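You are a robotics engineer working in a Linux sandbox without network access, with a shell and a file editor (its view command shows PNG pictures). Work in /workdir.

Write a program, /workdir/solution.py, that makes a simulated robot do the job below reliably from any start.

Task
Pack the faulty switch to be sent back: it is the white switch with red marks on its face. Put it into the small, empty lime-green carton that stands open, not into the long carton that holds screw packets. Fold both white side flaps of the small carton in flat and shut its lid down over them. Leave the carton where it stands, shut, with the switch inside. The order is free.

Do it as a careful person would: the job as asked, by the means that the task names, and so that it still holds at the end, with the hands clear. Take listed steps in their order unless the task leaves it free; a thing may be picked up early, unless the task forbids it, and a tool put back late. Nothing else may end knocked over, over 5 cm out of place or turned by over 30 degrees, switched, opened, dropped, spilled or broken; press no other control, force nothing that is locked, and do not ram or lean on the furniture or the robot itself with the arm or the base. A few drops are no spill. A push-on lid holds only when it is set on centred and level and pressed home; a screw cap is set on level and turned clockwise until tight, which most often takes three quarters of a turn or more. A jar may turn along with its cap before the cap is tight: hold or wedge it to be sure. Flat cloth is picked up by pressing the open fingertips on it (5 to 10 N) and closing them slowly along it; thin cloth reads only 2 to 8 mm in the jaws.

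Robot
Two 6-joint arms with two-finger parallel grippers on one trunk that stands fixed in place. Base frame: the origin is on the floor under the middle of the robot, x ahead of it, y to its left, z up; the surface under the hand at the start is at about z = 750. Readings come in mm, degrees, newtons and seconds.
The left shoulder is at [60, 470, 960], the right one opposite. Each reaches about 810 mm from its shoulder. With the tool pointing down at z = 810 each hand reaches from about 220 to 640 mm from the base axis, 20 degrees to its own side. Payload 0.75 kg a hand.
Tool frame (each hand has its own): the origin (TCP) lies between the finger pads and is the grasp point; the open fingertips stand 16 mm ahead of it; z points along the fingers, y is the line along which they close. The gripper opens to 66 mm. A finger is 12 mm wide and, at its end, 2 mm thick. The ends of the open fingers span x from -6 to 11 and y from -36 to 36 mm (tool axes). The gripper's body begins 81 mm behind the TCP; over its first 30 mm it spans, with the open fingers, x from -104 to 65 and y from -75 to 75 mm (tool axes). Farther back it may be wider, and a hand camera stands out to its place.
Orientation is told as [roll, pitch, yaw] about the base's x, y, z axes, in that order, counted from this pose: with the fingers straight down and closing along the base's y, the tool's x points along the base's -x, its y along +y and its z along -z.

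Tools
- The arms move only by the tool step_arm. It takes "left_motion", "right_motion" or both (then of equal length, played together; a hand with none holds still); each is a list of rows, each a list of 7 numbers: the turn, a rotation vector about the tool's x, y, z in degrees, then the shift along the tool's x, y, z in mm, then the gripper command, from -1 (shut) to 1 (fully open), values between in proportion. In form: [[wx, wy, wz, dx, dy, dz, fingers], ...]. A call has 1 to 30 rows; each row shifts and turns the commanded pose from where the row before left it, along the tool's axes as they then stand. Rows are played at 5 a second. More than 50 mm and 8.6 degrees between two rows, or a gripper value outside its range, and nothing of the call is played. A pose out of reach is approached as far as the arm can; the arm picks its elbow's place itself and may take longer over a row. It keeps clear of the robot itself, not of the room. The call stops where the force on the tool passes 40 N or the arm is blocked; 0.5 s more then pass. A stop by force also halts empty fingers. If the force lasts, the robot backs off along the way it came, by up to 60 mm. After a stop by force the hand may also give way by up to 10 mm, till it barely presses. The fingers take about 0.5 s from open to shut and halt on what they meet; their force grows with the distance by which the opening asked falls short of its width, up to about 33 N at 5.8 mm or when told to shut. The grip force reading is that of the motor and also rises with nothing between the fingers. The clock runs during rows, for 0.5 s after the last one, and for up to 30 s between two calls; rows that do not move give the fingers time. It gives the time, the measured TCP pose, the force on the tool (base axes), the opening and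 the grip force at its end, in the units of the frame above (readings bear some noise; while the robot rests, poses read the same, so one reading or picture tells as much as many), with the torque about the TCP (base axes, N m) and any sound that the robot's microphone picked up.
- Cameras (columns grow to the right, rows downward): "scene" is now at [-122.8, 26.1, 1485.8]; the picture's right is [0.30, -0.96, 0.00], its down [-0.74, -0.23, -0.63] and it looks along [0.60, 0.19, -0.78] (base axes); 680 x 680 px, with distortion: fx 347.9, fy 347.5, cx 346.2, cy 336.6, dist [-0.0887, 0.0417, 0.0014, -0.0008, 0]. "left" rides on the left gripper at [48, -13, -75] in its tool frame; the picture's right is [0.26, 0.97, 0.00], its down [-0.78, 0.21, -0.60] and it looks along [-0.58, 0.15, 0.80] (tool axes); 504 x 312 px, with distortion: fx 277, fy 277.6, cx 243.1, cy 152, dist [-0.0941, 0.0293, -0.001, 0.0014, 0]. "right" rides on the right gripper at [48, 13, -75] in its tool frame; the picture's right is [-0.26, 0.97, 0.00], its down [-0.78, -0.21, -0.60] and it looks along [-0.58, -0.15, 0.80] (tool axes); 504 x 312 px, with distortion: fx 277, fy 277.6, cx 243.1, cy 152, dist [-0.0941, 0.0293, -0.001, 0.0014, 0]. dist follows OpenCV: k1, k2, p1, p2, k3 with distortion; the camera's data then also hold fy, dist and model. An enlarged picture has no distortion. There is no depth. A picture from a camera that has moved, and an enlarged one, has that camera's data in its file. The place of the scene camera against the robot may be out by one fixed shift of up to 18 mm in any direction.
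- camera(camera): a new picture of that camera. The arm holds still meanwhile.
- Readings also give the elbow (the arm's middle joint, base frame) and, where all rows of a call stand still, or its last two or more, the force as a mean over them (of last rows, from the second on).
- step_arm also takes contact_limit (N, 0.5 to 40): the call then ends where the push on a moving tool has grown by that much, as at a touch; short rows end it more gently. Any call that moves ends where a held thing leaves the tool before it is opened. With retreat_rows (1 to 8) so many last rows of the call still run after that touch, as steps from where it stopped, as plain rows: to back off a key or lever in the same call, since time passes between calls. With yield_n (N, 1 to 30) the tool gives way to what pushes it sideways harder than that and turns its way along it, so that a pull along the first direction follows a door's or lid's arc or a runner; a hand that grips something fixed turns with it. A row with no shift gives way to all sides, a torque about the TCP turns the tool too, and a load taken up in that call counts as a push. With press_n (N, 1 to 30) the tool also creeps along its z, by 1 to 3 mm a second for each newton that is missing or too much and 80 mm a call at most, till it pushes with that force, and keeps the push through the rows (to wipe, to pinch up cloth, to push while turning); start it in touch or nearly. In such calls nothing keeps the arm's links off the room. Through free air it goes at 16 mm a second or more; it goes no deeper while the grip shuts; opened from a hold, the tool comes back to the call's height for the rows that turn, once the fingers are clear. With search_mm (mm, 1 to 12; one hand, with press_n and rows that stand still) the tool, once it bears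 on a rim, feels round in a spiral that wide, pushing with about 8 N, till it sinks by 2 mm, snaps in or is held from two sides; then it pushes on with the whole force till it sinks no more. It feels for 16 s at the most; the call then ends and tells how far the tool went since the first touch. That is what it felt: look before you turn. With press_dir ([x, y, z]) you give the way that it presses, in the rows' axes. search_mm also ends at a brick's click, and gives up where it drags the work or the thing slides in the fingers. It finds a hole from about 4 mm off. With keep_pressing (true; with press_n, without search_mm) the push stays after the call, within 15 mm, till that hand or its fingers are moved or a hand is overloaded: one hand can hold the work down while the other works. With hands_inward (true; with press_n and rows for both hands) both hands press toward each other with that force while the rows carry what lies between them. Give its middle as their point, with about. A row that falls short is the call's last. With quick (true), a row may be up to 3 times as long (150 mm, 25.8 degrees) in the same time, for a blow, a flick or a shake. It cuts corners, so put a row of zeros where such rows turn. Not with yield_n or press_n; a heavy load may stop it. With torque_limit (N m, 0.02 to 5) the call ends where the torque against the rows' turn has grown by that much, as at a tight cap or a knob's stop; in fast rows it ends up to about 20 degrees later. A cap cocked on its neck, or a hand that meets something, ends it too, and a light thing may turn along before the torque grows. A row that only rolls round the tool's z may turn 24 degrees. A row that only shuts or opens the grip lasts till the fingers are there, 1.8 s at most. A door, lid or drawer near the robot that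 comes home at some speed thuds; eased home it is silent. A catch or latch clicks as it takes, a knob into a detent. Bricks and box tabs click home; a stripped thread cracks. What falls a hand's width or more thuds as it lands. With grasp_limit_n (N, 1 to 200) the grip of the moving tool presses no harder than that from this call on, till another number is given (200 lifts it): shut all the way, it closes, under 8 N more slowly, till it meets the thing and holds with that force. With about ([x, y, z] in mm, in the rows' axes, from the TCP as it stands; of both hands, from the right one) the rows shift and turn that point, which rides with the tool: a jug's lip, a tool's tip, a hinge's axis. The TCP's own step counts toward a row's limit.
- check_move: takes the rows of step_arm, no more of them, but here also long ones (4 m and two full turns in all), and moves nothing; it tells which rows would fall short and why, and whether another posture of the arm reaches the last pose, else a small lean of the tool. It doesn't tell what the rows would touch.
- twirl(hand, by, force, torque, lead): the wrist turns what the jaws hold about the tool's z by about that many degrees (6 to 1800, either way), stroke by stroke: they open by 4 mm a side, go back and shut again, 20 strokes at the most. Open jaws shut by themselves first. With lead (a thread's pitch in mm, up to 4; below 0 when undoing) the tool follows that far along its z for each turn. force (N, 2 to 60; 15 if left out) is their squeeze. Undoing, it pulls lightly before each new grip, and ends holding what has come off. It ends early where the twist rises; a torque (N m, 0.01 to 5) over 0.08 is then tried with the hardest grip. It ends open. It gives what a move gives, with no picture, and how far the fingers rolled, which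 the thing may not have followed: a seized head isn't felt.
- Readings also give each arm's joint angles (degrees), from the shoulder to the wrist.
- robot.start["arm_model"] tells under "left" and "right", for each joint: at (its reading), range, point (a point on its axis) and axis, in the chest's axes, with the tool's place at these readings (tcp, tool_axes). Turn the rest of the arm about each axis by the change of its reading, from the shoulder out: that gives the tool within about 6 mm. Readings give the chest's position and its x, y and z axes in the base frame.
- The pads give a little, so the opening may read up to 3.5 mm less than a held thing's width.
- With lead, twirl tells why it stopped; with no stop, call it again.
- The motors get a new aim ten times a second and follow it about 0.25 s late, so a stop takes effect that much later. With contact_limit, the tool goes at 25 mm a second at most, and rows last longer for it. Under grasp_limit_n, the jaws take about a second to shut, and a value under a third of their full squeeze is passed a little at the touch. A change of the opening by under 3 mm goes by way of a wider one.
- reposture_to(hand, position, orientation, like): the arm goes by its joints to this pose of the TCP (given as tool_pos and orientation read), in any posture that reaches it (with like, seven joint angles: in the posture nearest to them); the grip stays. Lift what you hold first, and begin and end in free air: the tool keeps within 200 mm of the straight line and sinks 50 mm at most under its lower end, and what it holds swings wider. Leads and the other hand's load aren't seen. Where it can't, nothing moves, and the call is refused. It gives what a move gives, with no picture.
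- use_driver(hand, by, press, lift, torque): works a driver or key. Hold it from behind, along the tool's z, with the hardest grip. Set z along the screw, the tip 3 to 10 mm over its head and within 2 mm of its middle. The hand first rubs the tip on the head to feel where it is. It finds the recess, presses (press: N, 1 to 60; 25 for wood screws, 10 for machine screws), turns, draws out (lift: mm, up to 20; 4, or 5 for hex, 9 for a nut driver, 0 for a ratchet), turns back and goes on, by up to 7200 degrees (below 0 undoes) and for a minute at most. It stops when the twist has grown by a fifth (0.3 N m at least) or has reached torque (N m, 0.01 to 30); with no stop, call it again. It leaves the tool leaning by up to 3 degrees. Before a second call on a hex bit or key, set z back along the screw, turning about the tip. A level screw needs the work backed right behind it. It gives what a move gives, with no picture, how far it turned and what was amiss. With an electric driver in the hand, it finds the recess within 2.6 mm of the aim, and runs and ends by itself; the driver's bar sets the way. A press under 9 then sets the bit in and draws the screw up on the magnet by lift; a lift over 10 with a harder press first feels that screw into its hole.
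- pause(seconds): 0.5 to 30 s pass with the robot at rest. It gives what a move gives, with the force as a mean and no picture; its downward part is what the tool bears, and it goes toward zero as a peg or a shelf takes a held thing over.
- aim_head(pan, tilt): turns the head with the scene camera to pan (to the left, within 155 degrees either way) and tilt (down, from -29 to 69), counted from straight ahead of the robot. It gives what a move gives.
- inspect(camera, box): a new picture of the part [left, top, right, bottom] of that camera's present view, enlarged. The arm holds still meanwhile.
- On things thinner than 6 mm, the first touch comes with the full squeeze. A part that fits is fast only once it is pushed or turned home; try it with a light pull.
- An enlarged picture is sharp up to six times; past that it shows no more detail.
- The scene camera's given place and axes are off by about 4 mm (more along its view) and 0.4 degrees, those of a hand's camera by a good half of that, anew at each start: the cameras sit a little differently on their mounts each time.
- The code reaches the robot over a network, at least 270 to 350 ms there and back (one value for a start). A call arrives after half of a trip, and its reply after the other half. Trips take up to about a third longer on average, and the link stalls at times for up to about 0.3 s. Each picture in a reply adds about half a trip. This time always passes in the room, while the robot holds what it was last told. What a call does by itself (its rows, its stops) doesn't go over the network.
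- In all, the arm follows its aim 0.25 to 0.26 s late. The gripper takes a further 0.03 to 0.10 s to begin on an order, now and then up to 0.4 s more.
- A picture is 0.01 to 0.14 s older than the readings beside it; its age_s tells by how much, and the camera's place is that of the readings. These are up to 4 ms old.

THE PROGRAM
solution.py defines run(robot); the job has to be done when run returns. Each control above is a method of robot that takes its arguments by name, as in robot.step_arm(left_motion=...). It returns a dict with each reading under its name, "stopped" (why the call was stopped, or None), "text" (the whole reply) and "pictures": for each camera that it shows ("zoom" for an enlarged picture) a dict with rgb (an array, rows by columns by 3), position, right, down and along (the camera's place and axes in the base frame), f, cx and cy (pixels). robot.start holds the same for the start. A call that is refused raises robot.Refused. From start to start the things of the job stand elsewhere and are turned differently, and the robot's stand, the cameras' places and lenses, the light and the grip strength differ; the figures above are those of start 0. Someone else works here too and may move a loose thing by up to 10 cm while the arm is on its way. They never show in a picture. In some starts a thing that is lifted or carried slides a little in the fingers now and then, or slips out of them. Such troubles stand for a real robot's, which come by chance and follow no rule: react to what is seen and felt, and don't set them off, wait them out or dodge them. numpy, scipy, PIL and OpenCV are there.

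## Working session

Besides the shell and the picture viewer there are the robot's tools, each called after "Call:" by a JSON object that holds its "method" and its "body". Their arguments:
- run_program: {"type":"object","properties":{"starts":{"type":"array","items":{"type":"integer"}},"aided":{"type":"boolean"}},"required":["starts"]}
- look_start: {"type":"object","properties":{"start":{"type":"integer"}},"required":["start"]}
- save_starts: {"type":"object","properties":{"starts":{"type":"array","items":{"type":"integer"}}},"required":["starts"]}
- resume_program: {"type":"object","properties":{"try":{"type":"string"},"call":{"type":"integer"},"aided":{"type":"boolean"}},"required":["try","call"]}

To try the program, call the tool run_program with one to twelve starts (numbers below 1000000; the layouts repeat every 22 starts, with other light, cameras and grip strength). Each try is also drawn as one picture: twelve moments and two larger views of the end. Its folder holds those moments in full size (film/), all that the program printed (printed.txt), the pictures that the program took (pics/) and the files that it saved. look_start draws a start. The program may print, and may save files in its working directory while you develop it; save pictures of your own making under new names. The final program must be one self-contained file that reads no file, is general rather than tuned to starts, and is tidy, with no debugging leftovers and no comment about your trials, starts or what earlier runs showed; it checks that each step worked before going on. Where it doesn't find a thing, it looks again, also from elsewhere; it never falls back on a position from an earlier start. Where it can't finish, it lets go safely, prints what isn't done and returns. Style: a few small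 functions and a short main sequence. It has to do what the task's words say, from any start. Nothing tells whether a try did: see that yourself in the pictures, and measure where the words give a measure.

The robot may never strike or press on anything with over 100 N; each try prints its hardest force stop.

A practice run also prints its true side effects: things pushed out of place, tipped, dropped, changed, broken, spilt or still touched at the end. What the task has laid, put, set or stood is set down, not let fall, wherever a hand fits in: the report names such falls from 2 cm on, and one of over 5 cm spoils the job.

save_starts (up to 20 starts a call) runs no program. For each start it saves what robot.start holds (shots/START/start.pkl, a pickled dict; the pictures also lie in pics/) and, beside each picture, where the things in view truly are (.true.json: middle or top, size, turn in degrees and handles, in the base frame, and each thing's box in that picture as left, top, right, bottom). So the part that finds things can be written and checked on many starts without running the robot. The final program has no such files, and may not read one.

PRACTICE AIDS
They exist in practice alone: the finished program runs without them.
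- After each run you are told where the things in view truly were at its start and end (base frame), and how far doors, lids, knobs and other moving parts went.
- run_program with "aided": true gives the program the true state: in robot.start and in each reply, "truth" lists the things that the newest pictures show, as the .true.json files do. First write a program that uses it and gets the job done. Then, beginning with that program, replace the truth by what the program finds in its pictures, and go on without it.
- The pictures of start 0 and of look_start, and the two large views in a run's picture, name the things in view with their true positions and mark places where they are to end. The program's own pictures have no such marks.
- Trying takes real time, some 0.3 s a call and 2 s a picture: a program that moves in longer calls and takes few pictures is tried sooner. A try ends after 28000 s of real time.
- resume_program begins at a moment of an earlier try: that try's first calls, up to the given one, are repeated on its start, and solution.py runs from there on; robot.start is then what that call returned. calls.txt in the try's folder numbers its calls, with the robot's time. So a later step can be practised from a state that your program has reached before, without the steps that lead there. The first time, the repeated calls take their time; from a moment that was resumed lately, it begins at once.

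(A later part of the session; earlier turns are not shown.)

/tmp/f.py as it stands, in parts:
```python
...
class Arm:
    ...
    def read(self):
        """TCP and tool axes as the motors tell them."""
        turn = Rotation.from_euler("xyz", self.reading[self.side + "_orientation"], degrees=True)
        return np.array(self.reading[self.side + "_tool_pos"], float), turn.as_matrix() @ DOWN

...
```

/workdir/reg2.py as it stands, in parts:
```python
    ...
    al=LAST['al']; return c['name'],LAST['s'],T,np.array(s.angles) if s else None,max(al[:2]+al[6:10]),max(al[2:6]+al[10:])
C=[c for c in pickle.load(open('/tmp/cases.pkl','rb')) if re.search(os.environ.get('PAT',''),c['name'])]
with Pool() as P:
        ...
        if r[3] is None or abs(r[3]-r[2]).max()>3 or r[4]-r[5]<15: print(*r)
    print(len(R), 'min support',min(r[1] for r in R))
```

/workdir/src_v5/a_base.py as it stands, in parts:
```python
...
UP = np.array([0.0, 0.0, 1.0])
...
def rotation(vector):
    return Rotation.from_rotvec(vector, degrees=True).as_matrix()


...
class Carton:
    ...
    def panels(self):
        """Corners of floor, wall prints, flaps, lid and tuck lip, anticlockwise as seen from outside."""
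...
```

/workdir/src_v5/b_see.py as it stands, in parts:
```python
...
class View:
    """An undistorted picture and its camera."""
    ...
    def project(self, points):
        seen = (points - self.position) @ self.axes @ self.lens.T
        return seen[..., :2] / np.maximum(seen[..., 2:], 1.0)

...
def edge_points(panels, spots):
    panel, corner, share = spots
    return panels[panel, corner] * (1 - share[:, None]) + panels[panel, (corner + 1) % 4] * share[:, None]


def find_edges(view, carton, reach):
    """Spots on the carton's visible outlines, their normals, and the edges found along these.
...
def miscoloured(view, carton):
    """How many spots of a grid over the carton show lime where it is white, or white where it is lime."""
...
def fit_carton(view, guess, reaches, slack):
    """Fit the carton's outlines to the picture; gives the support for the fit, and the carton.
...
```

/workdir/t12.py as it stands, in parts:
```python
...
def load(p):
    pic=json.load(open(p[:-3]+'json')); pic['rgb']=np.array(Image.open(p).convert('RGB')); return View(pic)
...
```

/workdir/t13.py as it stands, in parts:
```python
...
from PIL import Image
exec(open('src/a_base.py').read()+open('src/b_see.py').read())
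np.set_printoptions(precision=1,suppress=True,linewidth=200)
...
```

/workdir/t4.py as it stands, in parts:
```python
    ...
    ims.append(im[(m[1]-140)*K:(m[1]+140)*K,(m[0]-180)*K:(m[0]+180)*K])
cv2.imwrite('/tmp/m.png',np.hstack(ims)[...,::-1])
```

```bash
cd /workdir; cat > t14.py <<'EOF'
import pickle,sys
exec(open('src/a_base.py').read()+open('src/b_see.py').read())
np.set_printoptions(precision=1,suppress=True,linewidth=200)
def note(*a): pass
C=pickle.load(open('/tmp/cases.pkl','rb'))
c=[c for c in C if c['name'].startswith(sys.argv[1])][0]; print(c['name'],c['res'])
v=View(c['pic']); v.position[2]-=c['dz']; r=c['res']
g=Carton(np.array(r[0]),rotation(r[1]*UP),(0,0,0))
s,k=fit_carton(v,g,(14,9,5,3),(.3,.1,.15,.15,.15)); print(s,k.origin,miscoloured(v,k))
spots,normal,found,strong,due=find_edges(v,k,3); p=v.project(edge_points(k.panels(),spots)); m=((p-found)*normal).sum(1)
for pn,co in sorted(set(zip(spots[0],spots[1]))):
    i=(spots[0]==pn)&(spots[1]==co); print(pn,co,i.sum(),strong[i].sum(),due[i].sum(),m[i])
im=cv2.resize(v.rgb.astype(np.uint8),None,fx=2,fy=2)
for q,ok in zip(p,strong&(abs(m)<1.3)): cv2.circle(im,(int(2*q[0]),int(2*q[1])),2,(0,0,255) if ok else (255,0,0),-1)
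x,y=(2*p.mean(0)).astype(int); cv2.imwrite('/tmp/m.png',im[max(y-350,0):y+350,max(x-300,0):x+300,::-1]); print(im.shape)
EOF
python3 t14.py "022_start91 21"
```

```text
022_start91 21 160_zoom ([371.6, 33.1, 749.9], 14.9, [0.0, 0.0, 0.0])
30.106914520263672 [371.7  33.1 749.8] 9.3930855
1 3 12 12 12 [ 0.  -0.5  0.  -0.5  0.  -0.5 -0.5 -0.5 -0.5 -0.5 -0.5 -0.5]
3 1 12 12 12 [ 1.   0.   0.5 -1.   0.   0.   0.   0.   0.   0.   0.   0.5]
4 0 11 11 11 [ 3.   3.   2.5 -1.   3.   3.   3.   3.   3.   3.   3. ]
4 2 2 2 2 [1.  0.5]
4 3 12 12 12 [-0.5  0.   0.   0.   0.   0.   0.   0.   1.  -0.5  0.  -1. ]
5 0 2 2 2 [3. 2.]
5 1 12 12 12 [-1.5 -1.5 -2.  -1.5 -2.  -2.  -2.  -2.  -2.  -2.  -2.  -2. ]
5 2 10 10 10 [0.5 0.5 0.5 0.5 0.5 0.5 0.5 0.5 0.5 0.5]
6 0 12 12 12 [-0.5  0.  -0.5  0.  -0.5 -0.5 -0.5 -0.5 -0.5 -1.  -0.5 -0.5]
6 1 12 12 12 [0.5 0.5 0.5 0.5 0.5 0.5 0.5 0.  0.5 0.  0.5 0. ]
6 3 12 12 12 [2.  2.  2.  2.  2.  2.  2.  2.  1.5 2.  1.5 1.5]
9 0 4 4 4 [-1.  -0.5 -1.  -1. ]
9 2 12 12 12 [0.  0.  0.  0.  0.5 0.  0.  0.  0.  0.5 0.  0. ]
9 3 12 12 12 [ 0.   0.   0.  -0.5  0.   0.  -0.5 -0.5 -0.5 -0.5 -0.5 -0.5]
(1360, 1360, 3)
```

View /tmp/m.png

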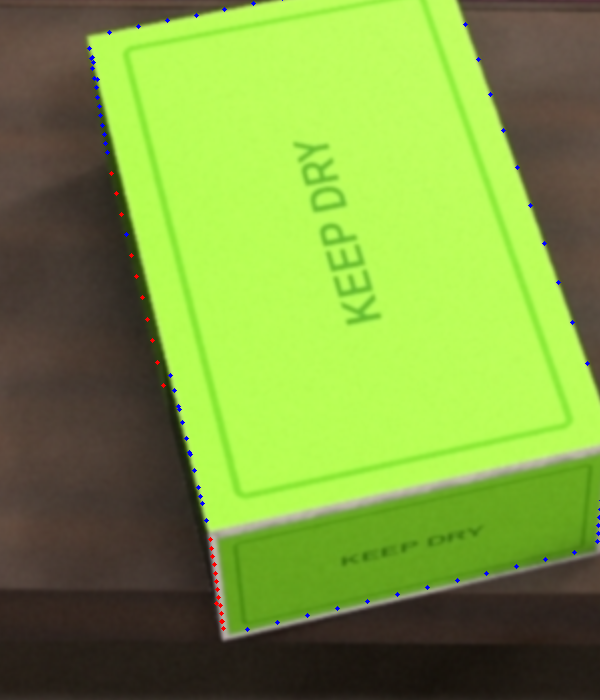

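```bash
cd /workdir; sed -i "s/    print(len(R), 'min support',min(r\[1\] for r in R))/    print(len(R), 'right lowest',np.sort([r[4] for r in R])[:8],'wrong shut highest',np.sort([r[5] for r in R if r[2][2]<20])[-6:],'shut margins',np.sort([r[4]-r[5] for r in R if r[2][2]<20])[:6])/" reg2.py; export PAT='^(01[5-8]|022)'; python3 reg2.py head | cut -c1-150; echo; python3 reg2.py head 'np.where(strong & (abs(misfit(change)) < 1.3), 1, -0.5 - due).sum()=>np.clip(np.where(strong, 2 - abs(misfit(change)), -2), -0.5 - due, 1).sum()' | cut -c1-150
```

```text
015_start34 8 062_zoom 153.2918996810913 [-0.0, -0.0, 130.7] [  0.   0. 131.] 153.2918996810913 140.86154556274414
015_start41 5 036_zoom 161.9591817855835 [-0.0, 130.2, 130.5] [  0. 130. 131.] 161.9591817855835 153.94279289245605
015_start41 6 037_zoom 166.4112069606781 [-0.0, 130.2, 130.5] [  0. 130. 131.] 166.4112069606781 159.3677842617035
015_start45 6 037_zoom 182.9287462607026 [-0.0, 130.2, 130.5] [ -0. 130. 130.] 182.9287462607026 170.44088363274932
015_start45 8 062_zoom 187.2708866596222 [-0.0, 10.4, 130.6] [ -0.  11. 131.] 164.72561526298523 187.2708866596222
015_start45 9 063_zoom 182.24440336227417 [-0.0, 10.4, 130.6] [ -0.  11. 131.] 161.22681200504303 182.24440336227417
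015_start46 5 037_zoom 189.27110588550568 [-0.0, 130.2, 130.5] [  0. 130. 130.] 189.27110588550568 174.285116314888
015_start46 11 102_zoom 91.98210826329887 [0.0, 0.0, -0.0] [0. 0. 0.] 91.98210826329887 85.46971774101257
016_start41 5 036_zoom 163.37992525100708 [-0.0, 130.4, 130.5] [  0. 130. 131.] 163.37992525100708 148.4087734222412
016_start41 6 037_zoom 159.41588687896729 [-0.0, 130.4, 130.5] [  0. 130. 131.] 159.41588687896729 148.96441912651062
016_start41 11 103_zoom 92.4397201538086 [-0.0, -0.0, 0.1] [-0.  0.  0.] 92.4397201538086 80.66683578491211
016_start45 5 036_zoom 178.97882880829275 [-0.0, 130.2, 130.5] [ -0. 130. 130.] 178.97882880829275 163.98021595552564
016_start45 6 037_zoom 178.97282622754574 [-0.0, 130.2, 130.5] [ -0. 130. 130.] 178.97282622754574 163.9760175999254
016_start46 5 031_zoom 189.45056986808777 [-0.0, 130.2, 130.4] [  0. 130. 130.] 189.45056986808777 177.48403358459473
016_start46 6 032_zoom 190.49453496932983 [-0.0, 130.2, 130.4] [ -0. 130. 130.] 190.49453496932983 178.48808991909027
017_start34 10 090_zoom 107.29227256774902 [-0.0, 130.2, 130.6] [  0. 130. 131.] 107.29227256774902 100.74862861633301
017_start34 12 115_zoom 147.6812777519226 [-0.0, -0.0, 130.8] [  0.   0. 131.] 147.6812777519226 136.21491146087646
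017_start39 15 148_zoom 71.0 [0.0, 0.0, -0.0] [0. 0. 0.] 71.0 67.00675392150879
017_start39 16 149_zoom 70.79305827617645 [0.0, 0.0, -0.0] [0. 0. 0.] 70.79305827617645 60.71838068962097
017_start39 18 175_zoom 71.0 [0.0, 0.0, -0.0] [0. 0. 0.] 71.0 67.05041545629501
017_start45 10 096_zoom 165.87472930550575 [-0.0, 130.2, 131.0] [ -0. 130. 131.] 165.87472930550575 155.8872199729085
017_start45 17 159_zoom 75.92036070674658 [0.0, 0.0, -0.0] [0. 0. 0.] 75.92036070674658 63.99942326545715
017_start46 12 149_zoom 195.4731936454773 [-0.0, 130.2, 130.6] [ -0. 130. 131.] 195.4731936454773 180.50221514701843
018_start68 9 089_zoom 191.1667923927307 [0, 130.4, 130.4] [  0. 130. 130.] 191.1667923927307 176.18646478652954
018_start68 10 090_zoom 191.1037905216217 [0, 130.4, 130.4] [  0. 130. 130.] 191.1037905216217 176.10765099525452
018_start68 12 116_zoom 197.60462856292725 [0, 0, 130.4] [ -0.   0. 130.] 197.60462856292725 184.60422015190125
018_start71 13 115_zoom 185.0334129333496 [0, 0, 130.4] [  0.   0. 131.] 185.0334129333496 176.34801769256592
018_start77 15 155_zoom 79.0 [0, 0, 0] [0. 0. 1.] 78.5 79.0
018_start81 13 121_zoom 207.82881116867065 [0, 0, 130.4] [ -0.   0. 131.] 207.82881116867065 193.74530029296875
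018_start83 9 089_zoom 204.33798336982727 [0, 130.4, 130.4] [  0. 131. 130.] 204.33798336982727 189.3979469537735
018_start83 10 089_zoom 204.3295693397522 [0, 130.4, 130.4] [ -0. 131. 130.] 204.3295693397522 189.39415168762207
018_start83 15 149_zoom 89.0 [0, 0, 0] [0. 0. 4.] 86.0 89.0
018_start83 16 156_zoom 86.0 [0, 0, 0] [0. 0. 0.] 86.0 81.5
018_start83 18 156_zoom 86.0 [0, 0, 0] [0. 0. 0.] 86.0 81.5
022_start88 12 102_zoom 96.76003170013428 [0, 130.4, 130.4] [  2. 130. 131.] 71.2625789642334 96.76003170013428
022_start88 13 103_zoom 109.8767032623291 [0, 130.4, 130.4] [  2. 130. 131.] 74.1690731048584 109.8767032623291
022_start88 15 108_zoom 99.94728755950928 [0, 130.4, 130.4] [  2. 130. 131.] 67.17312431335449 99.94728755950928
022_start88 16 129_zoom 97.41781234741211 [0, 0, 130.4] [  0.   0. 131.] 97.41781234741211 87.47933197021484
022_start88 17 130_zoom 86.4165153503418 [0, 0, 130.4] [  0.   0. 131.] 86.4165153503418 72.40523910522461
022_start88 19 135_zoom 46.99998092651367 [0, 0, 130.4] [ -0.   0. 131.] 46.99998092651367 37.00199890136719
022_start89 13 099_zoom 170.36465907096863 [0, 130.4, 130.4] [ -0. 130. 130.] 170.36465907096863 160.367094039917
022_start89 15 104_zoom 170.43228888511658 [0, 130.4, 130.4] [ -0. 130. 130.] 170.43228888511658 157.9438009262085
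022_start89 16 125_zoom 187.38023269176483 [0, 0, 130.4] [ -0.  -0. 130.] 187.38023269176483 172.39299702644348
022_start89 17 126_zoom 179.68016457557678 [0, 0, 130.4] [ -0.  -0. 130.] 179.68016457557678 164.68703722953796
022_start89 19 131_zoom 162.25325310230255 [0, 0, 130.4] [ -0.  -0. 130.] 162.25325310230255 147.25884330272675
022_start89 20 155_zoom 95.97994300164282 [0, 0, 0] [0. 0. 0.] 95.97994300164282 86.94816975668073
022_start90 12 091_zoom 187.61863255500793 [0, 130.4, 130.4] [  0. 130. 130.] 187.61863255500793 173.0963945388794
022_start90 13 092_zoom 192.26631343364716 [0, 130.4, 130.4] [  0. 130. 130.] 192.26631343364716 178.51397132873535
022_start90 15 098_zoom 192.24444365501404 [0, 130.4, 130.4] [  0. 130. 130.] 192.24444365501404 179.2288337945938
022_start90 19 128_zoom 189.95758962631226 [0, 0, 130.4] [  0.   0. 130.] 189.95758962631226 179.9828703403473
022_start91 21 160_zoom 31.775197982788086 [0, 0, 0] None 31.775197982788086 -103.42263793945312
022_start91 26 171_zoom -2.046250820159912 [0, 0, 0] None -2.046250820159912 -84.30638122558594
022_start92 12 088_zoom 149.09895849227905 [0, 130.4, 130.4] [ -0. 130. 130.] 149.09895849227905 135.06147146224976
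022_start92 13 089_zoom 179.5799331665039 [0, 130.4, 130.4] [ -0. 130. 130.] 179.5799331665039 169.61786603927612
022_start92 15 097_zoom 154.30668878555298 [0, 130.4, 130.4] [  0. 130. 130.] 154.30668878555298 139.31468105316162
022_start92 17 119_zoom 189.64548873901367 [0, 0, 130.4] [ -0.  -0. 131.] 189.64548873901367 174.6710352897644
022_start93 12 092_zoom 189.63216829299927 [0, 130.4, 130.4] [ -0. 131. 131.] 189.63216829299927 176.64389848709106
022_start93 13 092_zoom 189.63216829299927 [0, 130.4, 130.4] [ -0. 131. 131.] 189.63216829299927 176.64389848709106
022_start93 15 098_zoom 191.0919589996338 [0, 130.4, 130.4] [ -0. 131. 131.] 191.0919589996338 177.141432762146
022_start93 16 119_zoom 173.75318336486816 [0, 0, 130.4] [  0.   0. 131.] 173.75318336486816 158.89262580871582
022_start93 17 120_zoom 167.68564224243164 [0, 0, 130.4] [ -0.   0. 131.] 167.68564224243164 155.54077529907227
022_start93 19 126_zoom 69.96958065032959 [0, 0, 130.4] [  0.   0. 131.] 69.96958065032959 59.687496185302734
022_start94 13 101_zoom 162.3873381614685 [0, 130.4, 130.4] [ -0. 131. 130.] 162.3873381614685 157.91747164726257
022_start94 16 127_zoom 170.07877707481384 [0, 0, 130.4] [  0.   0. 130.] 170.07877707481384 155.11698389053345
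022_start94 17 128_zoom 170.05272793769836 [0, 0, 130.4] [  0.   0. 130.] 170.05272793769836 155.07501554489136
022_start94 19 134_zoom 170.22679233551025 [0, 0, 130.4] [  0.   0. 130.] 170.22679233551025 155.24691247940063
022_start95 13 094_zoom 107.22307443618774 [0, 130.4, 130.4] [  0. 130. 131.] 107.22307443618774 93.33106470108032
022_start95 15 100_zoom 104.86624050140381 [0, 130.4, 130.4] [  0. 130. 131.] 104.86624050140381 91.87444114685059
022_start95 19 130_zoom -21.267436981201172 [0, 0, 130.4] None -21.267436981201172 -29.791107177734375
022_start95 21 157_zoom 88.58262920379639 [0, 0, 0] [0. 0. 0.] 88.58262920379639 74.60011100769043
152 right lowest [-21.  -2.  32.  47.  59.  67.  67.  70.] wrong shut highest [81. 82. 82. 85. 87. 89.] shut margins [-3. -0.  4.  4.  4.  4.]

015_start34 8 062_zoom 226.47447124267342 [-0.0, -0.0, 130.7] [  0.   0. 131.] 226.47447124267342 214.04040072693067
015_start34 9 063_zoom 219.62833120087714 [-0.0, -0.0, 130.7] [ -0.   0. 131.] 219.62833120087714 204.6438771275473
015_start41 6 037_zoom 213.72349847638594 [-0.0, 130.2, 130.5] [  0. 130. 131.] 213.72349847638594 199.21667858368357
015_start41 9 072_zoom 235.01625675555067 [-0.0, -0.0, 130.8] [ -0.   0. 131.] 235.01625675555067 220.81022656571236
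015_start45 6 037_zoom 197.52373062557928 [-0.0, 130.2, 130.5] [ -0. 130. 130.] 197.52373062557928 182.92421834050268
015_start45 8 062_zoom 194.39299022316635 [-0.0, 10.4, 130.6] [ -0.  11. 131.] 178.99643706836912 194.39299022316635
015_start45 9 063_zoom 193.66769879825074 [-0.0, 10.4, 130.6] [ -0.  11. 131.] 178.27405190964106 193.66769879825074
015_start46 5 037_zoom 193.66437098432849 [-0.0, 130.2, 130.5] [  0. 130. 130.] 193.66437098432849 179.1007316161736
015_start46 8 067_zoom 203.22044962881387 [-0.0, -0.0, 130.8] [  0.   0. 131.] 203.22044962881387 189.5285977896696
015_start46 9 068_zoom 202.4477895550749 [-0.0, -0.0, 130.8] [  0.   0. 131.] 202.4477895550749 188.0955021802238
015_start46 11 102_zoom 96.65614695836808 [0.0, 0.0, -0.0] [0. 0. 0.] 96.65614695836808 91.18383550578844
016_start34 6 035_zoom 197.1958153342998 [-0.0, 130.2, 130.5] [  0. 130. 131.] 197.1958153342998 184.5927445318364
016_start41 6 037_zoom 211.81048418937272 [-0.0, 130.4, 130.5] [  0. 130. 131.] 211.81048418937272 197.023058847667
016_start45 5 036_zoom 194.42384989193934 [-0.0, 130.2, 130.5] [ -0. 130. 130.] 194.42384989193934 179.72484196523072
016_start45 6 037_zoom 194.96526662702922 [-0.0, 130.2, 130.5] [ -0. 130. 130.] 194.96526662702922 180.0962317550959
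016_start46 5 031_zoom 192.23174039087627 [-0.0, 130.2, 130.4] [  0. 130. 130.] 192.23174039087627 180.34518703293787
016_start46 6 032_zoom 194.17640318450486 [-0.0, 130.2, 130.4] [ -0. 130. 130.] 194.17640318450486 179.93453008868514
017_start34 10 090_zoom 195.98895953053437 [-0.0, 130.2, 130.6] [  0. 130. 131.] 195.98895953053437 185.97155020981683
017_start34 12 115_zoom 225.8309061545359 [-0.0, -0.0, 130.8] [  0.   0. 131.] 225.8309061545359 211.63540267306064
017_start34 13 116_zoom 217.71294222526666 [-0.0, -0.0, 130.8] [  0.   0. 131.] 217.71294222526666 203.53266183910205
017_start39 15 148_zoom 88.04919526835387 [0.0, 0.0, -0.0] [0. 0. 0.] 88.04919526835387 74.90232165441975
017_start45 10 096_zoom 192.5473384480642 [-0.0, 130.2, 131.0] [ -0. 130. 131.] 192.5473384480642 178.3444484712781
017_start46 14 175_zoom 204.53794113500265 [-0.0, -0.0, 130.8] [ -0.   0. 131.] 204.53794113500265 189.63917801493557
018_start68 9 089_zoom 193.05237438353151 [0, 130.4, 130.4] [  0. 130. 130.] 193.05237438353151 178.14811825433355
018_start71 12 113_zoom 214.59235638217055 [0, 0, 130.4] [ -0.   0. 131.] 214.59235638217055 200.7412236144383
018_start71 13 115_zoom 212.4625377143521 [0, 0, 130.4] [  0.   0. 131.] 212.4625377143521 199.11988261767254
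018_start77 9 097_zoom 186.10485993749973 [0, 130.4, 130.4] [ -0. 130. 130.] 186.10485993749973 171.45306117410757
018_start77 15 155_zoom 87.99360418731789 [0, 0, 0] [0. 0. 1.] 87.10210290244669 87.99360418731789
018_start81 12 120_zoom 236.08249626279374 [0, 0, 130.4] [ -0.   0. 131.] 236.08249626279374 221.99283711615476
018_start81 13 121_zoom 235.87084472752676 [0, 0, 130.4] [ -0.   0. 131.] 235.87084472752676 221.82499697890734
018_start83 9 089_zoom 209.49209782556017 [0, 130.4, 130.4] [ -0. 131. 130.] 209.49209782556017 194.50058354886733
018_start83 10 089_zoom 209.41793945637116 [0, 130.4, 130.4] [ -0. 131. 130.] 209.41793945637116 194.50580322744784
018_start83 15 149_zoom 96.46816933113665 [0, 0, 0] [0. 0. 0.] 96.46816933113665 88.30149272863994
018_start83 16 156_zoom 96.81711361794068 [0, 0, 0] [0. 0. 0.] 96.81711361794068 86.84816204777101
018_start83 18 156_zoom 96.40858791593976 [0, 0, 0] [0. 0. 0.] 96.40858791593976 87.2865215957192
022_start88 12 102_zoom 164.3034535715587 [0, 130.4, 130.4] [  2. 130. 131.] 135.0022543125663 164.3034535715587
022_start88 16 129_zoom 155.8893670598975 [0, 0, 130.4] [  0.   0. 131.] 155.8893670598975 142.15975701421212
022_start88 17 130_zoom 156.3928352256833 [0, 0, 130.4] [  0.   0. 131.] 156.3928352256833 142.88896698141912
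022_start88 19 135_zoom 119.77076083197323 [0, 0, 130.4] [ -0.   0. 131.] 119.77076083197323 105.60074107015197
022_start89 12 098_zoom 194.7681853405999 [0, 130.4, 130.4] [ -0. 130. 130.] 194.7681853405999 180.09039894698935
022_start89 13 099_zoom 194.31639170750003 [0, 130.4, 130.4] [ -0. 130. 130.] 194.31639170750003 179.61808257167706
022_start89 15 104_zoom 190.25776626356316 [0, 130.4, 130.4] [ -0. 130. 130.] 190.25776626356316 177.62570708120552
022_start89 19 131_zoom 195.54762288783186 [0, 0, 130.4] [ -0.  -0. 130.] 195.54762288783186 180.73111487720854
022_start89 20 155_zoom 95.4693425397005 [0, 0, 0] [0. 0. 0.] 95.4693425397005 86.7041754029432
022_start90 19 128_zoom 197.13989596691044 [0, 0, 130.4] [  0.   0. 130.] 197.13989596691044 183.59078645915048
022_start91 17 130_zoom 238.56806250869238 [0, 0, 130.4] [  0.  -0. 131.] 238.56806250869238 223.58402115366488
022_start91 26 171_zoom 27.519712243816116 [0, 0, 0] None 27.519712243816116 -32.324085684825
022_start92 12 088_zoom 191.1919472083573 [0, 130.4, 130.4] [ -0. 130. 130.] 191.1919472083573 176.8480378154325
022_start92 13 089_zoom 200.58437564656492 [0, 130.4, 130.4] [ -0. 130. 130.] 200.58437564656492 186.38620998842958
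022_start92 15 097_zoom 194.82407154955206 [0, 130.4, 130.4] [  0. 130. 130.] 194.82407154955206 180.53189885142845
022_start92 19 125_zoom 212.29901610185777 [0, 0, 130.4] [ -0.  -0. 131.] 212.29901610185777 197.78369767710217
022_start93 12 092_zoom 202.32514777821945 [0, 130.4, 130.4] [ -0. 131. 131.] 202.32514777821945 188.24310316681306
022_start93 13 092_zoom 202.32514777821945 [0, 130.4, 130.4] [ -0. 131. 131.] 202.32514777821945 188.24310316681306
022_start93 15 098_zoom 203.70052984227 [0, 130.4, 130.4] [ -0. 131. 131.] 203.70052984227 189.29912516353193
022_start93 17 120_zoom 193.94101282860578 [0, 0, 130.4] [ -0.   0. 131.] 193.94101282860578 180.34679391096674
022_start93 19 126_zoom 108.08013301817995 [0, 0, 130.4] [  0.   0. 131.] 108.08013301817995 98.59503786782611
022_start94 16 127_zoom 207.03673334056742 [0, 0, 130.4] [  0.   0. 130.] 207.03673334056742 192.71367814287987
022_start94 17 128_zoom 206.29139920274048 [0, 0, 130.4] [  0.   0. 130.] 206.29139920274048 191.91964075832396
022_start95 12 094_zoom 200.40334506203382 [0, 130.4, 130.4] [  0. 130. 131.] 200.40334506203382 187.28437109346225
022_start95 13 094_zoom 200.56412239997888 [0, 130.4, 130.4] [  0. 130. 131.] 200.56412239997888 186.00813038267302
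022_start95 15 100_zoom 198.70966349014148 [0, 130.4, 130.4] [  0. 130. 131.] 198.70966349014148 185.40731184353416
022_start95 16 121_zoom 218.24586187501552 [0, 0, 130.4] [ -0.   0. 131.] 218.24586187501552 204.65945681421107
022_start95 17 121_zoom 218.24586187501552 [0, 0, 130.4] [ -0.   0. 131.] 218.24586187501552 204.65945681421107
022_start95 19 130_zoom 12.986239882019554 [0, 0, 130.4] None 12.986239882019554 4.59069174138007
022_start95 21 157_zoom 117.99333775211561 [0, 0, 0] [0. 0. 0.] 117.99333775211561 103.72565501133192
152 right lowest [13. 28. 78. 80. 87. 88. 88. 89.] wrong shut highest [ 88.  90.  91. 104. 105. 105.] shut margins [-1.  5.  8.  9.  9. 10.]
```

```bash
cd /workdir && wc -l src/*.py && cat src/a_base.py src/b_see.py
```

```text
  127 src/a_base.py
  371 src/b_see.py
  260 src/c_arm.py
  163 src/d_plan.py
  188 src/e_job.py
   41 src/z_debug.py
 1150 total
"""Put the red-marked switch into the small lime carton, fold its flaps in and shut its lid.

Lengths are in mm and angles in degrees. The carton's own frame stands on the table under its
middle, with x along its length and y towards the hinge of the lid. A hand pose is
[x, y, z, lean_x, lean_y, yaw]: the fingertips' place, how far they point away from straight
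down, and the hand's turn about the vertical.
"""
from contextlib import suppress
from dataclasses import dataclass, replace
from functools import cache, cached_property
from itertools import product

import cv2
import numpy as np
from scipy import ndimage
from scipy.optimize import least_squares
from scipy.spatial.transform import Rotation

TABLE = 750.0
UP = np.array([0.0, 0.0, 1.0])


class Trouble(Exception):
    """A step that could not be done."""


def rotation(vector):
    return Rotation.from_rotvec(vector, degrees=True).as_matrix()


def turn_between(axes, other):
    """Rotation vector, in base axes, that takes axes to other."""
    return Rotation.from_matrix(other @ axes.T).as_rotvec(degrees=True)


def heading(angle):
    return np.array([np.cos(np.radians(angle)), np.sin(np.radians(angle)), 0.0])


def bearing(vector):
    return np.degrees(np.arctan2(vector[1], vector[0]))


def wrap(angle, period=360):
    return (angle + period / 2) % period - period / 2


# ---------------------------------------------------------------- the carton's shape

OTHER, WHITE, GREEN = range(3)
OUTER_COLOURS = [WHITE] + [GREEN, OTHER, GREEN] * 2 + [WHITE, WHITE, GREEN, GREEN]
FLAP_PANELS = (7, 8)
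LID = 2


@dataclass(frozen=True)
class Hinge:
    """A folding panel: the side it stands on, its crease's place and its length."""
    name: str
    side: np.ndarray
    offset: float
    height: float
    length: float

    def point(self, angle, radius, clear=0.0):
        """A point of the panel at this opening angle, or one that far clear of its outer face."""
        cos, sin = heading(angle)[:2]
        return (self.side * (self.offset - radius * cos + clear * sin)
                + UP * (self.height + radius * sin + clear * cos))


HINGES = [Hinge("the first side flap", heading(180), 99.6, 63.5, 69.7),
          Hinge("the second side flap", heading(0), 99.6, 63.5, 69.7),
          Hinge("the lid", heading(90), 62.0, 65.3, 126.5)]


@dataclass(frozen=True)
class Carton:
    origin: np.ndarray
    axes: np.ndarray
    angles: tuple = (130.0, 130.0, 130.0)

    def world(self, points):
        return np.asarray(points) @ self.axes.T + self.origin

    def local(self, points):
        return (np.asarray(points) - self.origin) @ self.axes

    def contains(self, points):
        return (abs(self.local(points)[..., :2]) < (97, 60)).all(-1)

    def is_flat(self, part):
        return self.angles[part] < 8

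    def opened(self, part, angle):
        return replace(self, angles=tuple(angle if i == part else a for i, a in enumerate(self.angles)))

    def turned(self, angle):
        return replace(self, axes=rotation(angle * UP) @ self.axes)

    def apart(self, other):
        """How far the walls of the two stand from each other at most."""
        return np.linalg.norm((self.panels() - other.panels())[0], axis=1).max()

    def panels(self):
        """Corners of floor, wall prints, flaps, lid and tuck lip, anticlockwise as seen from outside."""
        x, y = heading(0), heading(90)
        foot, rim = (np.array([(side * along, side * -62, height) for side in (1, -1) for along in (-100, split, 100)])
                     for split, height in ((18, 0), (25, 64.3)))
        quads = [foot[[5, 3, 2, 0]] + UP] + [[foot[i], foot[i - 5], rim[i - 5], rim[i]] for i in range(6)]
        for flap, angle in zip(HINGES[:LID], self.angles):
            root, edge = flap.point(angle, 0), flap.point(angle, flap.length)
            quads.append([root - 59 * y, root + 61 * y, edge + 58 * y, edge - 26.7 * y])
        for half, near, far in ((100.3, (0, 1.2), (126, 1.2)), (94.5, (123, 0), (123, -21.4))):
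            a, b = (HINGES[LID].point(self.angles[LID], *p) for p in (near, far))
            quads.append([a + half * x, a - half * x, b - half * x, b + half * x])
        return self.world(quads)

    def surface(self):
        """Points spread over everything but the floor."""
        points = []
        for a, b, c, d in self.panels()[1:]:
            counts = [int(np.linalg.norm(side) / 13) + 2 for side in (b - a, d - a)]
            points += list(np.linspace(np.linspace(a, b, counts[0]), np.linspace(d, c, counts[0]), counts[1]))
        return np.vstack(points)


# ---------------------------------------------------------------- seeing

TIGHT, LOOSE = 0.15, 5.0

class View:
    """An undistorted picture and its camera."""

    def __init__(self, picture):
        self.lens = np.array([[picture["f"], 0, picture["cx"]],
                              [0, picture.get("fy", picture["f"]), picture["cy"]], [0, 0, 1]])
        rgb = cv2.undistort(np.asarray(picture["rgb"]), self.lens, np.array(picture.get("dist", [0.0] * 5)))
        self.rgb = cv2.GaussianBlur(rgb.astype(np.float32), (0, 0), 0.7)
        self.position = np.array(picture["position"], float)
        self.axes = np.array([picture["right"], picture["down"], picture["along"]], float).T
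        self.hidden = np.zeros(rgb.shape[:2], np.uint8)
        self.pale = self.rgb.min(2)
        self.lime = self.rgb[..., 1] - self.rgb[..., [0, 2]].max(2)

    def project(self, points):
        seen = (points - self.position) @ self.axes @ self.lens.T
        return seen[..., :2] / np.maximum(seen[..., 2:], 1.0)

    def rays(self, pixels):
        return np.c_[pixels, np.ones(len(pixels))] @ np.linalg.inv(self.lens).T @ self.axes.T

    def shows(self, pixels):
        return sample(1 - self.hidden, pixels, order=0, mode="constant") > 0

    @cached_property
    def colours(self):
        """How much each pixel looks like white card and like lime print, from 0 to 1."""
        top = self.rgb.max(2) + 8
        bright = np.clip((self.pale / np.percentile(self.pale, 99) - 0.3) / 0.25, 0, 1)
        plain = np.clip((self.pale / top - 0.62) / 0.12, 0, 1)
        return np.dstack([bright * plain, np.clip((self.lime / top - 0.1) / 0.12, 0, 1)])

    def depth(self, points):
        return (points - self.position) @ self.axes[:, 2]

    def mapped(self, image, grid):
        """What an image of this view shows at a grid of points."""
        return cv2.remap(image, self.project(grid).astype(np.float32), None, cv2.INTER_LINEAR)


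def level_grid(low, high, height):
    """Points a millimetre apart between two corners, the columns along x and the rows along y."""
    x, y = np.meshgrid(np.arange(low[0], high[0], 1.0), np.arange(low[1], high[1], 1.0))
    return np.dstack([x, y, np.full_like(x, height)])


def sample(image, pixels, order=1, mode="nearest"):
    return ndimage.map_coordinates(image, [pixels[..., 1], pixels[..., 0]], order=order, mode=mode)


def trace(view, panels, pixels):
    """Colour and depth of the carton's nearest panel at these pixels."""
    rays = view.rays(pixels)
    corners = panels - view.position
    rims = np.cross(corners, np.roll(corners, -1, 1))
    colour, depth = np.full(len(rays), OTHER), np.full(len(rays), np.inf)
    for corner, rim, outer in zip(corners[:, 0], rims, OUTER_COLOURS):
        normal = rim.sum(0)
        facing = normal @ corner
        distance = facing / (rays @ normal + 1e-9)
        hit = (rays @ rim.T * facing > 0).all(1) & (distance < depth)
        colour[hit], depth[hit] = outer if facing < 0 else WHITE, distance[hit]
    return colour, depth


def match_carton(view, guesses, span, cell):
    """Slide each guess's outline over the picture by up to span pixels; the best come first."""
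    colours = view.colours - np.float32([0.35, 0])
    colours[view.hidden > 0] = 0
    small = cv2.resize(colours, None, fx=1 / cell, fy=1 / cell, interpolation=cv2.INTER_AREA)
    slide, margin = int(span / cell), 80
    small = np.pad(small, ((margin, margin), (margin, margin), (0, 0)))
    found = []
    for guess in guesses:
        panels = guess.panels()
        cells = view.project(panels).reshape(-1, 2) / cell
        left, top = np.maximum(cells.min(0) - 3, slide - margin).astype(int)
        right, bottom = np.minimum(cells.max(0) + 4, np.array(small.shape[1::-1]) - margin - slide).astype(int)
        if right <= left or bottom <= top:
            continue
        grid = np.dstack(np.meshgrid(np.arange(left, right), np.arange(top, bottom)))
        colour = trace(view, panels, (grid.reshape(-1, 2) + 0.5) * cell - 0.5)[0].reshape(grid.shape[:2])
        white, green = colour == WHITE, colour == GREEN
        around = cv2.dilate(white.astype(np.uint8), np.ones((5, 5))) > 0
        pattern = np.dstack([white * 1.0 - (around & ~white), green * 1.5 - white])
        window = small[top + margin - slide:bottom + margin + slide, left + margin - slide:right + margin + slide]
        scores = cv2.matchTemplate(window, pattern.astype(np.float32), cv2.TM_CCORR)
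        _, score, _, best = cv2.minMaxLoc(scores / np.sqrt((pattern ** 2).sum()))
        middle = guess.origin + 65 * UP
        ray = view.rays([view.project(middle) + (np.array(best) - slide) * cell])[0]
        origin = view.position + ray * (middle[2] - view.position[2]) / ray[2] - 65 * UP
        found.append((score, replace(guess, origin=origin)))
    return [carton for _, carton in sorted(found, key=lambda item: -item[0])]


def edge_on(view, panel):
    normal, sight = np.cross(panel[1] - panel[0], panel[3] - panel[0]), panel[0] - view.position
    return abs(normal @ sight) < 0.12 * np.linalg.norm(normal) * np.linalg.norm(sight)


def edge_points(panels, spots):
    panel, corner, share = spots
    return panels[panel, corner] * (1 - share[:, None]) + panels[panel, (corner + 1) % 4] * share[:, None]


def find_edges(view, carton, reach):
    """Spots on the carton's visible outlines, their normals, and the edges found along these.

    Also tells which edges are strong, and which have to show because the colour changes there.
    """
    panels = carton.panels()
    telling = [i for i in range(1, len(panels)) if not (i in FLAP_PANELS and edge_on(view, panels[i]))]
    spots = [g.ravel() for g in np.meshgrid(telling, np.arange(4), np.linspace(0.06, 0.94, 12))]
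    points = edge_points(panels, spots)
    pixels = view.project(points)
    along = view.project(edge_points(panels, spots[:2] + [spots[2] + 0.05])) - pixels
    length = np.linalg.norm(along, axis=1) + 1e-9
    normal = along[:, ::-1] * [-1, 1] / length[:, None]
    (before, near), (after, far) = (trace(view, panels, pixels + step * normal) for step in (-2, 2))
    in_front = trace(view, panels, pixels)[1] > view.depth(points) - 1
    white = (before == WHITE) | (after == WHITE)
    gap = np.maximum(near, far) > np.minimum(near, far) + 15
    wide = np.equal([trace(view, panels, pixels + step * normal)[0] for step in (-5, 5)], [before, after]).all(0)
    keep = (((before != after) | (white & gap)) & in_front & wide & view.shows(pixels)
            & (length > 0.3 * np.median(length)))
    colour = np.where(white, WHITE, GREEN)
    rising = (1 * (after == colour) - (before == colour))[keep, None]
    pixels, normal = pixels[keep], normal[keep]
    steps = np.arange(-reach - 1, reach + 1.1, 0.5)
    line = pixels[:, None] + steps[:, None] * normal[:, None]
    profile = np.where(white[keep, None], sample(view.pale, line), sample(view.lime, line))
    rise = (profile[:, 4:] - profile[:, :-4]) * view.shows(line[:, 2:-2])
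    contrast = np.where(rising, rising * rise, abs(rise))
    best = (contrast * np.exp(-0.5 * (steps[2:-2] / reach) ** 2)).argmax(1)
    rows = np.arange(len(best))
    return [s[keep] for s in spots], normal, line[rows, best + 2], contrast[rows, best] > 8, rising[:, 0] != 0


def miscoloured(view, carton):
    """How many spots of a grid over the carton show lime where it is white, or white where it is lime."""
    panels = carton.panels()
    corners = view.project(panels).reshape(-1, 2)
    pixels = np.dstack(np.meshgrid(*np.linspace(corners.min(0), corners.max(0), 30).T)).reshape(-1, 2)
    colour = trace(view, panels, pixels)[0] * view.shows(pixels)
    white, green = (sample(view.colours[..., layer], pixels) for layer in range(2))
    return green[colour == WHITE].sum() + white[colour == GREEN].sum()


def fit_carton(view, guess, reaches, slack):
    """Fit the carton's outlines to the picture; gives the support for the fit, and the carton.

    slack tells how far height, tilt and hinge angles may differ from the guess. Support is the
    count of outline spots seen in place, less a price for each one missing and for wrong colours.
    """
    height, tilt, *angles = slack
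    spread = np.array([300, 300, height, tilt, tilt, 100, *angles])

    def varied(change):
        return Carton(guess.origin + change[:3], rotation(change[3:6]) @ guess.axes,
                      tuple(guess.angles + change[6:]))

    def misfit(change):
        return ((view.project(edge_points(varied(change).panels(), spots)) - found) * normal).sum(1) * strong

    def cost(change):
        miss = misfit(change)
        return np.r_[miss / (1 + (miss / (0.7 + reach / 5)) ** 2) ** 0.4, change / spread]

    change = np.zeros(9)
    for reach in reaches:
        spots, normal, found, strong, due = find_edges(view, varied(change), reach)
        if strong.sum() < 20:
            return -np.inf, guess
        change = least_squares(cost, change, max_nfev=8).x
    in_place = np.where(strong & (abs(misfit(change)) < 1.3), 1, -0.5 - due).sum()
    return in_place - miscoloured(view, varied(change)), varied(change)


def best_fit(view, guesses, reaches, slack):
    """The best supported fit, or None; panels stand as in the first guess unless that is clearly wrong."""
    fits = []
    for guess in guesses:
        turned = np.not_equal(guess.angles, guesses[0].angles)
        support, carton = fit_carton(view, guess, reaches, (*slack[:2], *np.where(turned, LOOSE, slack[2])))
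        fits.append((support - 15 * turned.any(), carton))
    support, carton = max(fits, key=lambda fit: fit[0], default=(0, None))
    note("fit", view, support, carton, [f[0] for f in fits])
    return carton if support > 40 else None


def locate_carton(view, shapes, slack):
    """The carton close to where these guesses have it, in a picture that shows it large."""
    guesses = list(shapes)
    for shape in shapes:
        guesses += match_carton(view, [shape.turned(yaw) for yaw in range(-12, 13, 4)], 60, 4)[:2]
    return best_fit(view, guesses, (14, 9, 5, 3), slack)


SWITCH_HEIGHT = 17.0
MARK = 22.6 + 7.5j
MARKS = np.array([MARK, MARK.conjugate(), -MARK, -MARK.conjugate()])
FACE = np.array([complex(x, y) for x, y in product(np.linspace(-27, 27, 28), np.linspace(-11, 11, 12))])


@dataclass(frozen=True)
class Switch:
    """The middle of its underside and the direction of its length."""
    foot: np.ndarray
    yaw: float


def at(image, places):
    """Values of a map at places written as complex numbers."""
    return sample(image, np.stack([places.real, places.imag], -1))


def find_marked_plate(view, low, high, sized=False):
    """The white plate with a red cross in each corner, if it lies face up between these corners.

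    With sized, its height comes from how large it looks instead of from the table's.
    """
    rgb = view.mapped(view.rgb, level_grid(low, high, TABLE + SWITCH_HEIGHT)) / np.percentile(view.pale, 99.8)
    rgb = cv2.GaussianBlur(rgb, (0, 0), 1.8)
    red, pale = rgb[..., 0] - rgb[..., 1:].max(2), rgb.min(2)
    peaks = (red == cv2.dilate(red, np.ones((9, 9)))) & (red - cv2.blur(red, (15, 15)) > 0.02) & (pale > 0.2)
    spots = np.argwhere(peaks) @ [1j, 1]
    first, second = np.nonzero(np.triu(abs(abs(spots[:, None] - spots) / abs(2 * MARK) - 1) < 0.13))
    if not len(first):
        return None
    middles = np.tile((spots[first] + spots[second]) / 2, 2)
    turns = np.concatenate([(spots[first] - spots[second]) / (2 * mark) for mark in MARKS[:2]])
    faces = middles[:, None] + turns[:, None] * FACE
    pattern = np.exp(-0.5 * (abs(FACE[:, None] - MARKS) / 3) ** 2).sum(1)
    likeness = standardised(at(red, faces)) @ standardised(pattern)
    likeness[np.percentile(at(pale, faces), 25, axis=1) < 0.3] = 0
    best = likeness.argmax()
    if likeness[best] < 0.78:
        return None
    marks = middles[best] + turns[best] * MARKS
    patch = np.array([complex(*p) for p in product(range(-5, 6), repeat=2) if np.hypot(*p) < 5.5])
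    for _ in range(3):
        redness = at(red, marks[:, None] + patch)
        weight = np.maximum(redness - np.median(redness, 1)[:, None], 1e-9)
        marks = marks + weight @ patch / weight.sum(1)
    turn = np.vdot(MARKS, marks) / np.vdot(MARKS, MARKS)
    top = np.array([low[0] + marks.mean().real, low[1] + marks.mean().imag, TABLE + SWITCH_HEIGHT])
    top = view.position + (top - view.position) / abs(turn) if sized else top
    return Switch(top - SWITCH_HEIGHT * UP, np.degrees(np.angle(turn)))


def find_fallen_switch(view, low, high, carton, earlier):
    """The switch any way up: dark spots on the carton's floor, or a white block that the earlier view lacks."""
    grid = level_grid(low, high, TABLE + SWITCH_HEIGHT / 2)
    pixels, pale = view.project(grid), view.mapped(view.pale, grid)
    depth = trace(view, carton.panels(), pixels.reshape(-1, 2))[1].reshape(pale.shape)
    floor = carton.contains(grid) & (depth > view.depth(grid)) & view.shows(pixels)
    spots = ndimage.binary_erosion(floor, iterations=8) & (pale < 0.7 * ndimage.grey_closing(pale, 9))
    note("fallen", spots.sum())
    if spots.sum() > 70:
        return Switch(np.r_[grid[spots].mean(0)[:2], TABLE], 0)
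    white, white_before = (seen.mapped(seen.colours, grid)[..., 0] > 0.3 for seen in (view, earlier))
    white &= np.isinf(depth) & (pale > 1.6 * ndimage.grey_opening(pale, 45))
    blobs = ndimage.label(ndimage.binary_opening(ndimage.binary_closing(white, iterations=4), iterations=4))[0]
    for number in set(blobs[pale > 0.75 * np.percentile(view.pale, 99.8)]) - {0}:
        blob = blobs == number
        corners = cv2.boxPoints(cv2.minAreaRect(np.float32(grid[blob][:, :2])))
        sides = np.diff(corners[:3], axis=0)
        width, length = sorted(np.linalg.norm(sides, axis=1))
        note("blob", corners.mean(0), length, width, white_before[blob].mean(), blob.sum())
        if 45 < length < 72 and 17 < width < 42 and white_before[blob].mean() < 0.4:
            return Switch(np.r_[corners.mean(0), TABLE], bearing(max(sides, key=np.linalg.norm)))
    return None


def standardised(values):
    values = values - values.mean(-1, keepdims=True)
    return values / (np.linalg.norm(values, axis=-1, keepdims=True) + 1e-9)


CARTON_LOOKS = [(None, TIGHT), (0, TIGHT), (0, LOOSE), (20, LOOSE), (-20, LOOSE)]


class Head:
    """The scene camera and its latest sight of the carton."""

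    def __init__(self, robot):
        self.robot = robot
        self.error = np.zeros(3)
        self.carton = None
        self.wide = self.before_lifting = None

    def corrected(self, picture):
        view = View(picture)
        view.position -= self.error
        return view

    def look(self, pan):
        self.robot.aim_head(pan=pan, tilt=55)
        self.wide = self.corrected(self.robot.camera(camera="scene")["pictures"]["scene"])
        return self.wide

    def zoom(self, point, half):
        size = np.array(self.wide.hidden.shape[::-1])
        middle = np.clip(self.wide.project(point), half, size - half)
        box = [int(v) for v in (*(middle - half), *(middle + half))]
        return self.corrected(self.robot.inspect(camera="scene", box=box)["pictures"]["zoom"])

    def search_carton(self, shapes, pan, slack):
        """Look for a carton of one of these shapes all over the work area."""
        view, matches = self.look(pan), []
        for shape in shapes:
            guesses = [Carton(np.array([x, y, TABLE]), rotation(yaw * UP), shape.angles)
                       for x, y, yaw in product((280, 420), range(-420, 421, 120), range(0, 360, 10))]
            matches += match_carton(view, guesses, 36, 3)[:12]
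        return best_fit(view, matches, (6, 4, 2), slack)

    def find_carton(self, part=None, looks=CARTON_LOOKS):
        """Find the carton where it last stood, or else anywhere; part is a panel that may have turned."""
        first = self.carton is None
        shapes = [Carton(np.zeros(3), np.eye(3)) if first else self.carton]
        if part is not None:
            shapes += [self.carton.opened(part, angle) for angle in (0, 25, 60, 100, 160)]
        for pan, give in looks:
            slack = (15 if first else 0.3, 0.1, give)
            near = self.carton if pan is None else self.search_carton(shapes, pan, slack)
            if near:
                guesses = [replace(near, angles=shape.angles) for shape in shapes] + [near] * (give == LOOSE)
                seen = locate_carton(self.zoom(near.origin + 80 * UP, 90), guesses, slack)
                if seen:
                    return self.remember(seen)
        raise Trouble("the small carton was not found")

    def remember(self, seen):
        """Keep the carton as standing level on the table; its first sight corrects the camera's height."""
        error = (seen.origin[2] - TABLE) * UP
        if self.carton is None:
            self.error = error
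            self.wide.position -= error
        angles = tuple(0 if seen.is_flat(part) else angle for part, angle in enumerate(seen.angles))
        self.carton = Carton(seen.origin - error, rotation(bearing(seen.axes[:, 0]) * UP), angles)
        return self.carton

    def carton_stays(self):
        """Look again whether the carton stands as it did, as far as the arms let it be seen."""
        before = self.carton
        with suppress(Trouble):
            self.find_carton(looks=CARTON_LOOKS[:2])
        return self.carton.apart(before) < 10

    def spot_switch(self, view, near, radius, sized=False):
        """The switch near a point in any camera's view: by its marks or, once lifted, also as a fallen thing."""
        switch = find_marked_plate(view, near - radius, near + radius, sized)
        if not switch and self.before_lifting:
            switch = find_fallen_switch(view, near - radius, near + radius, self.carton, self.before_lifting)
        note("spot", switch)
        return switch

    def find_switch(self):
        """Go over the work area in enlarged pictures, beginning beside the carton."""
        for y in sorted(range(-450, 451, 300), key=lambda y: abs(y + 150 - self.carton.origin[1])):
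            point = np.array([385, y, TABLE])
            switch = self.spot_switch(self.zoom(point, 100), point, 215)
            if switch:
                return switch
        return None
```

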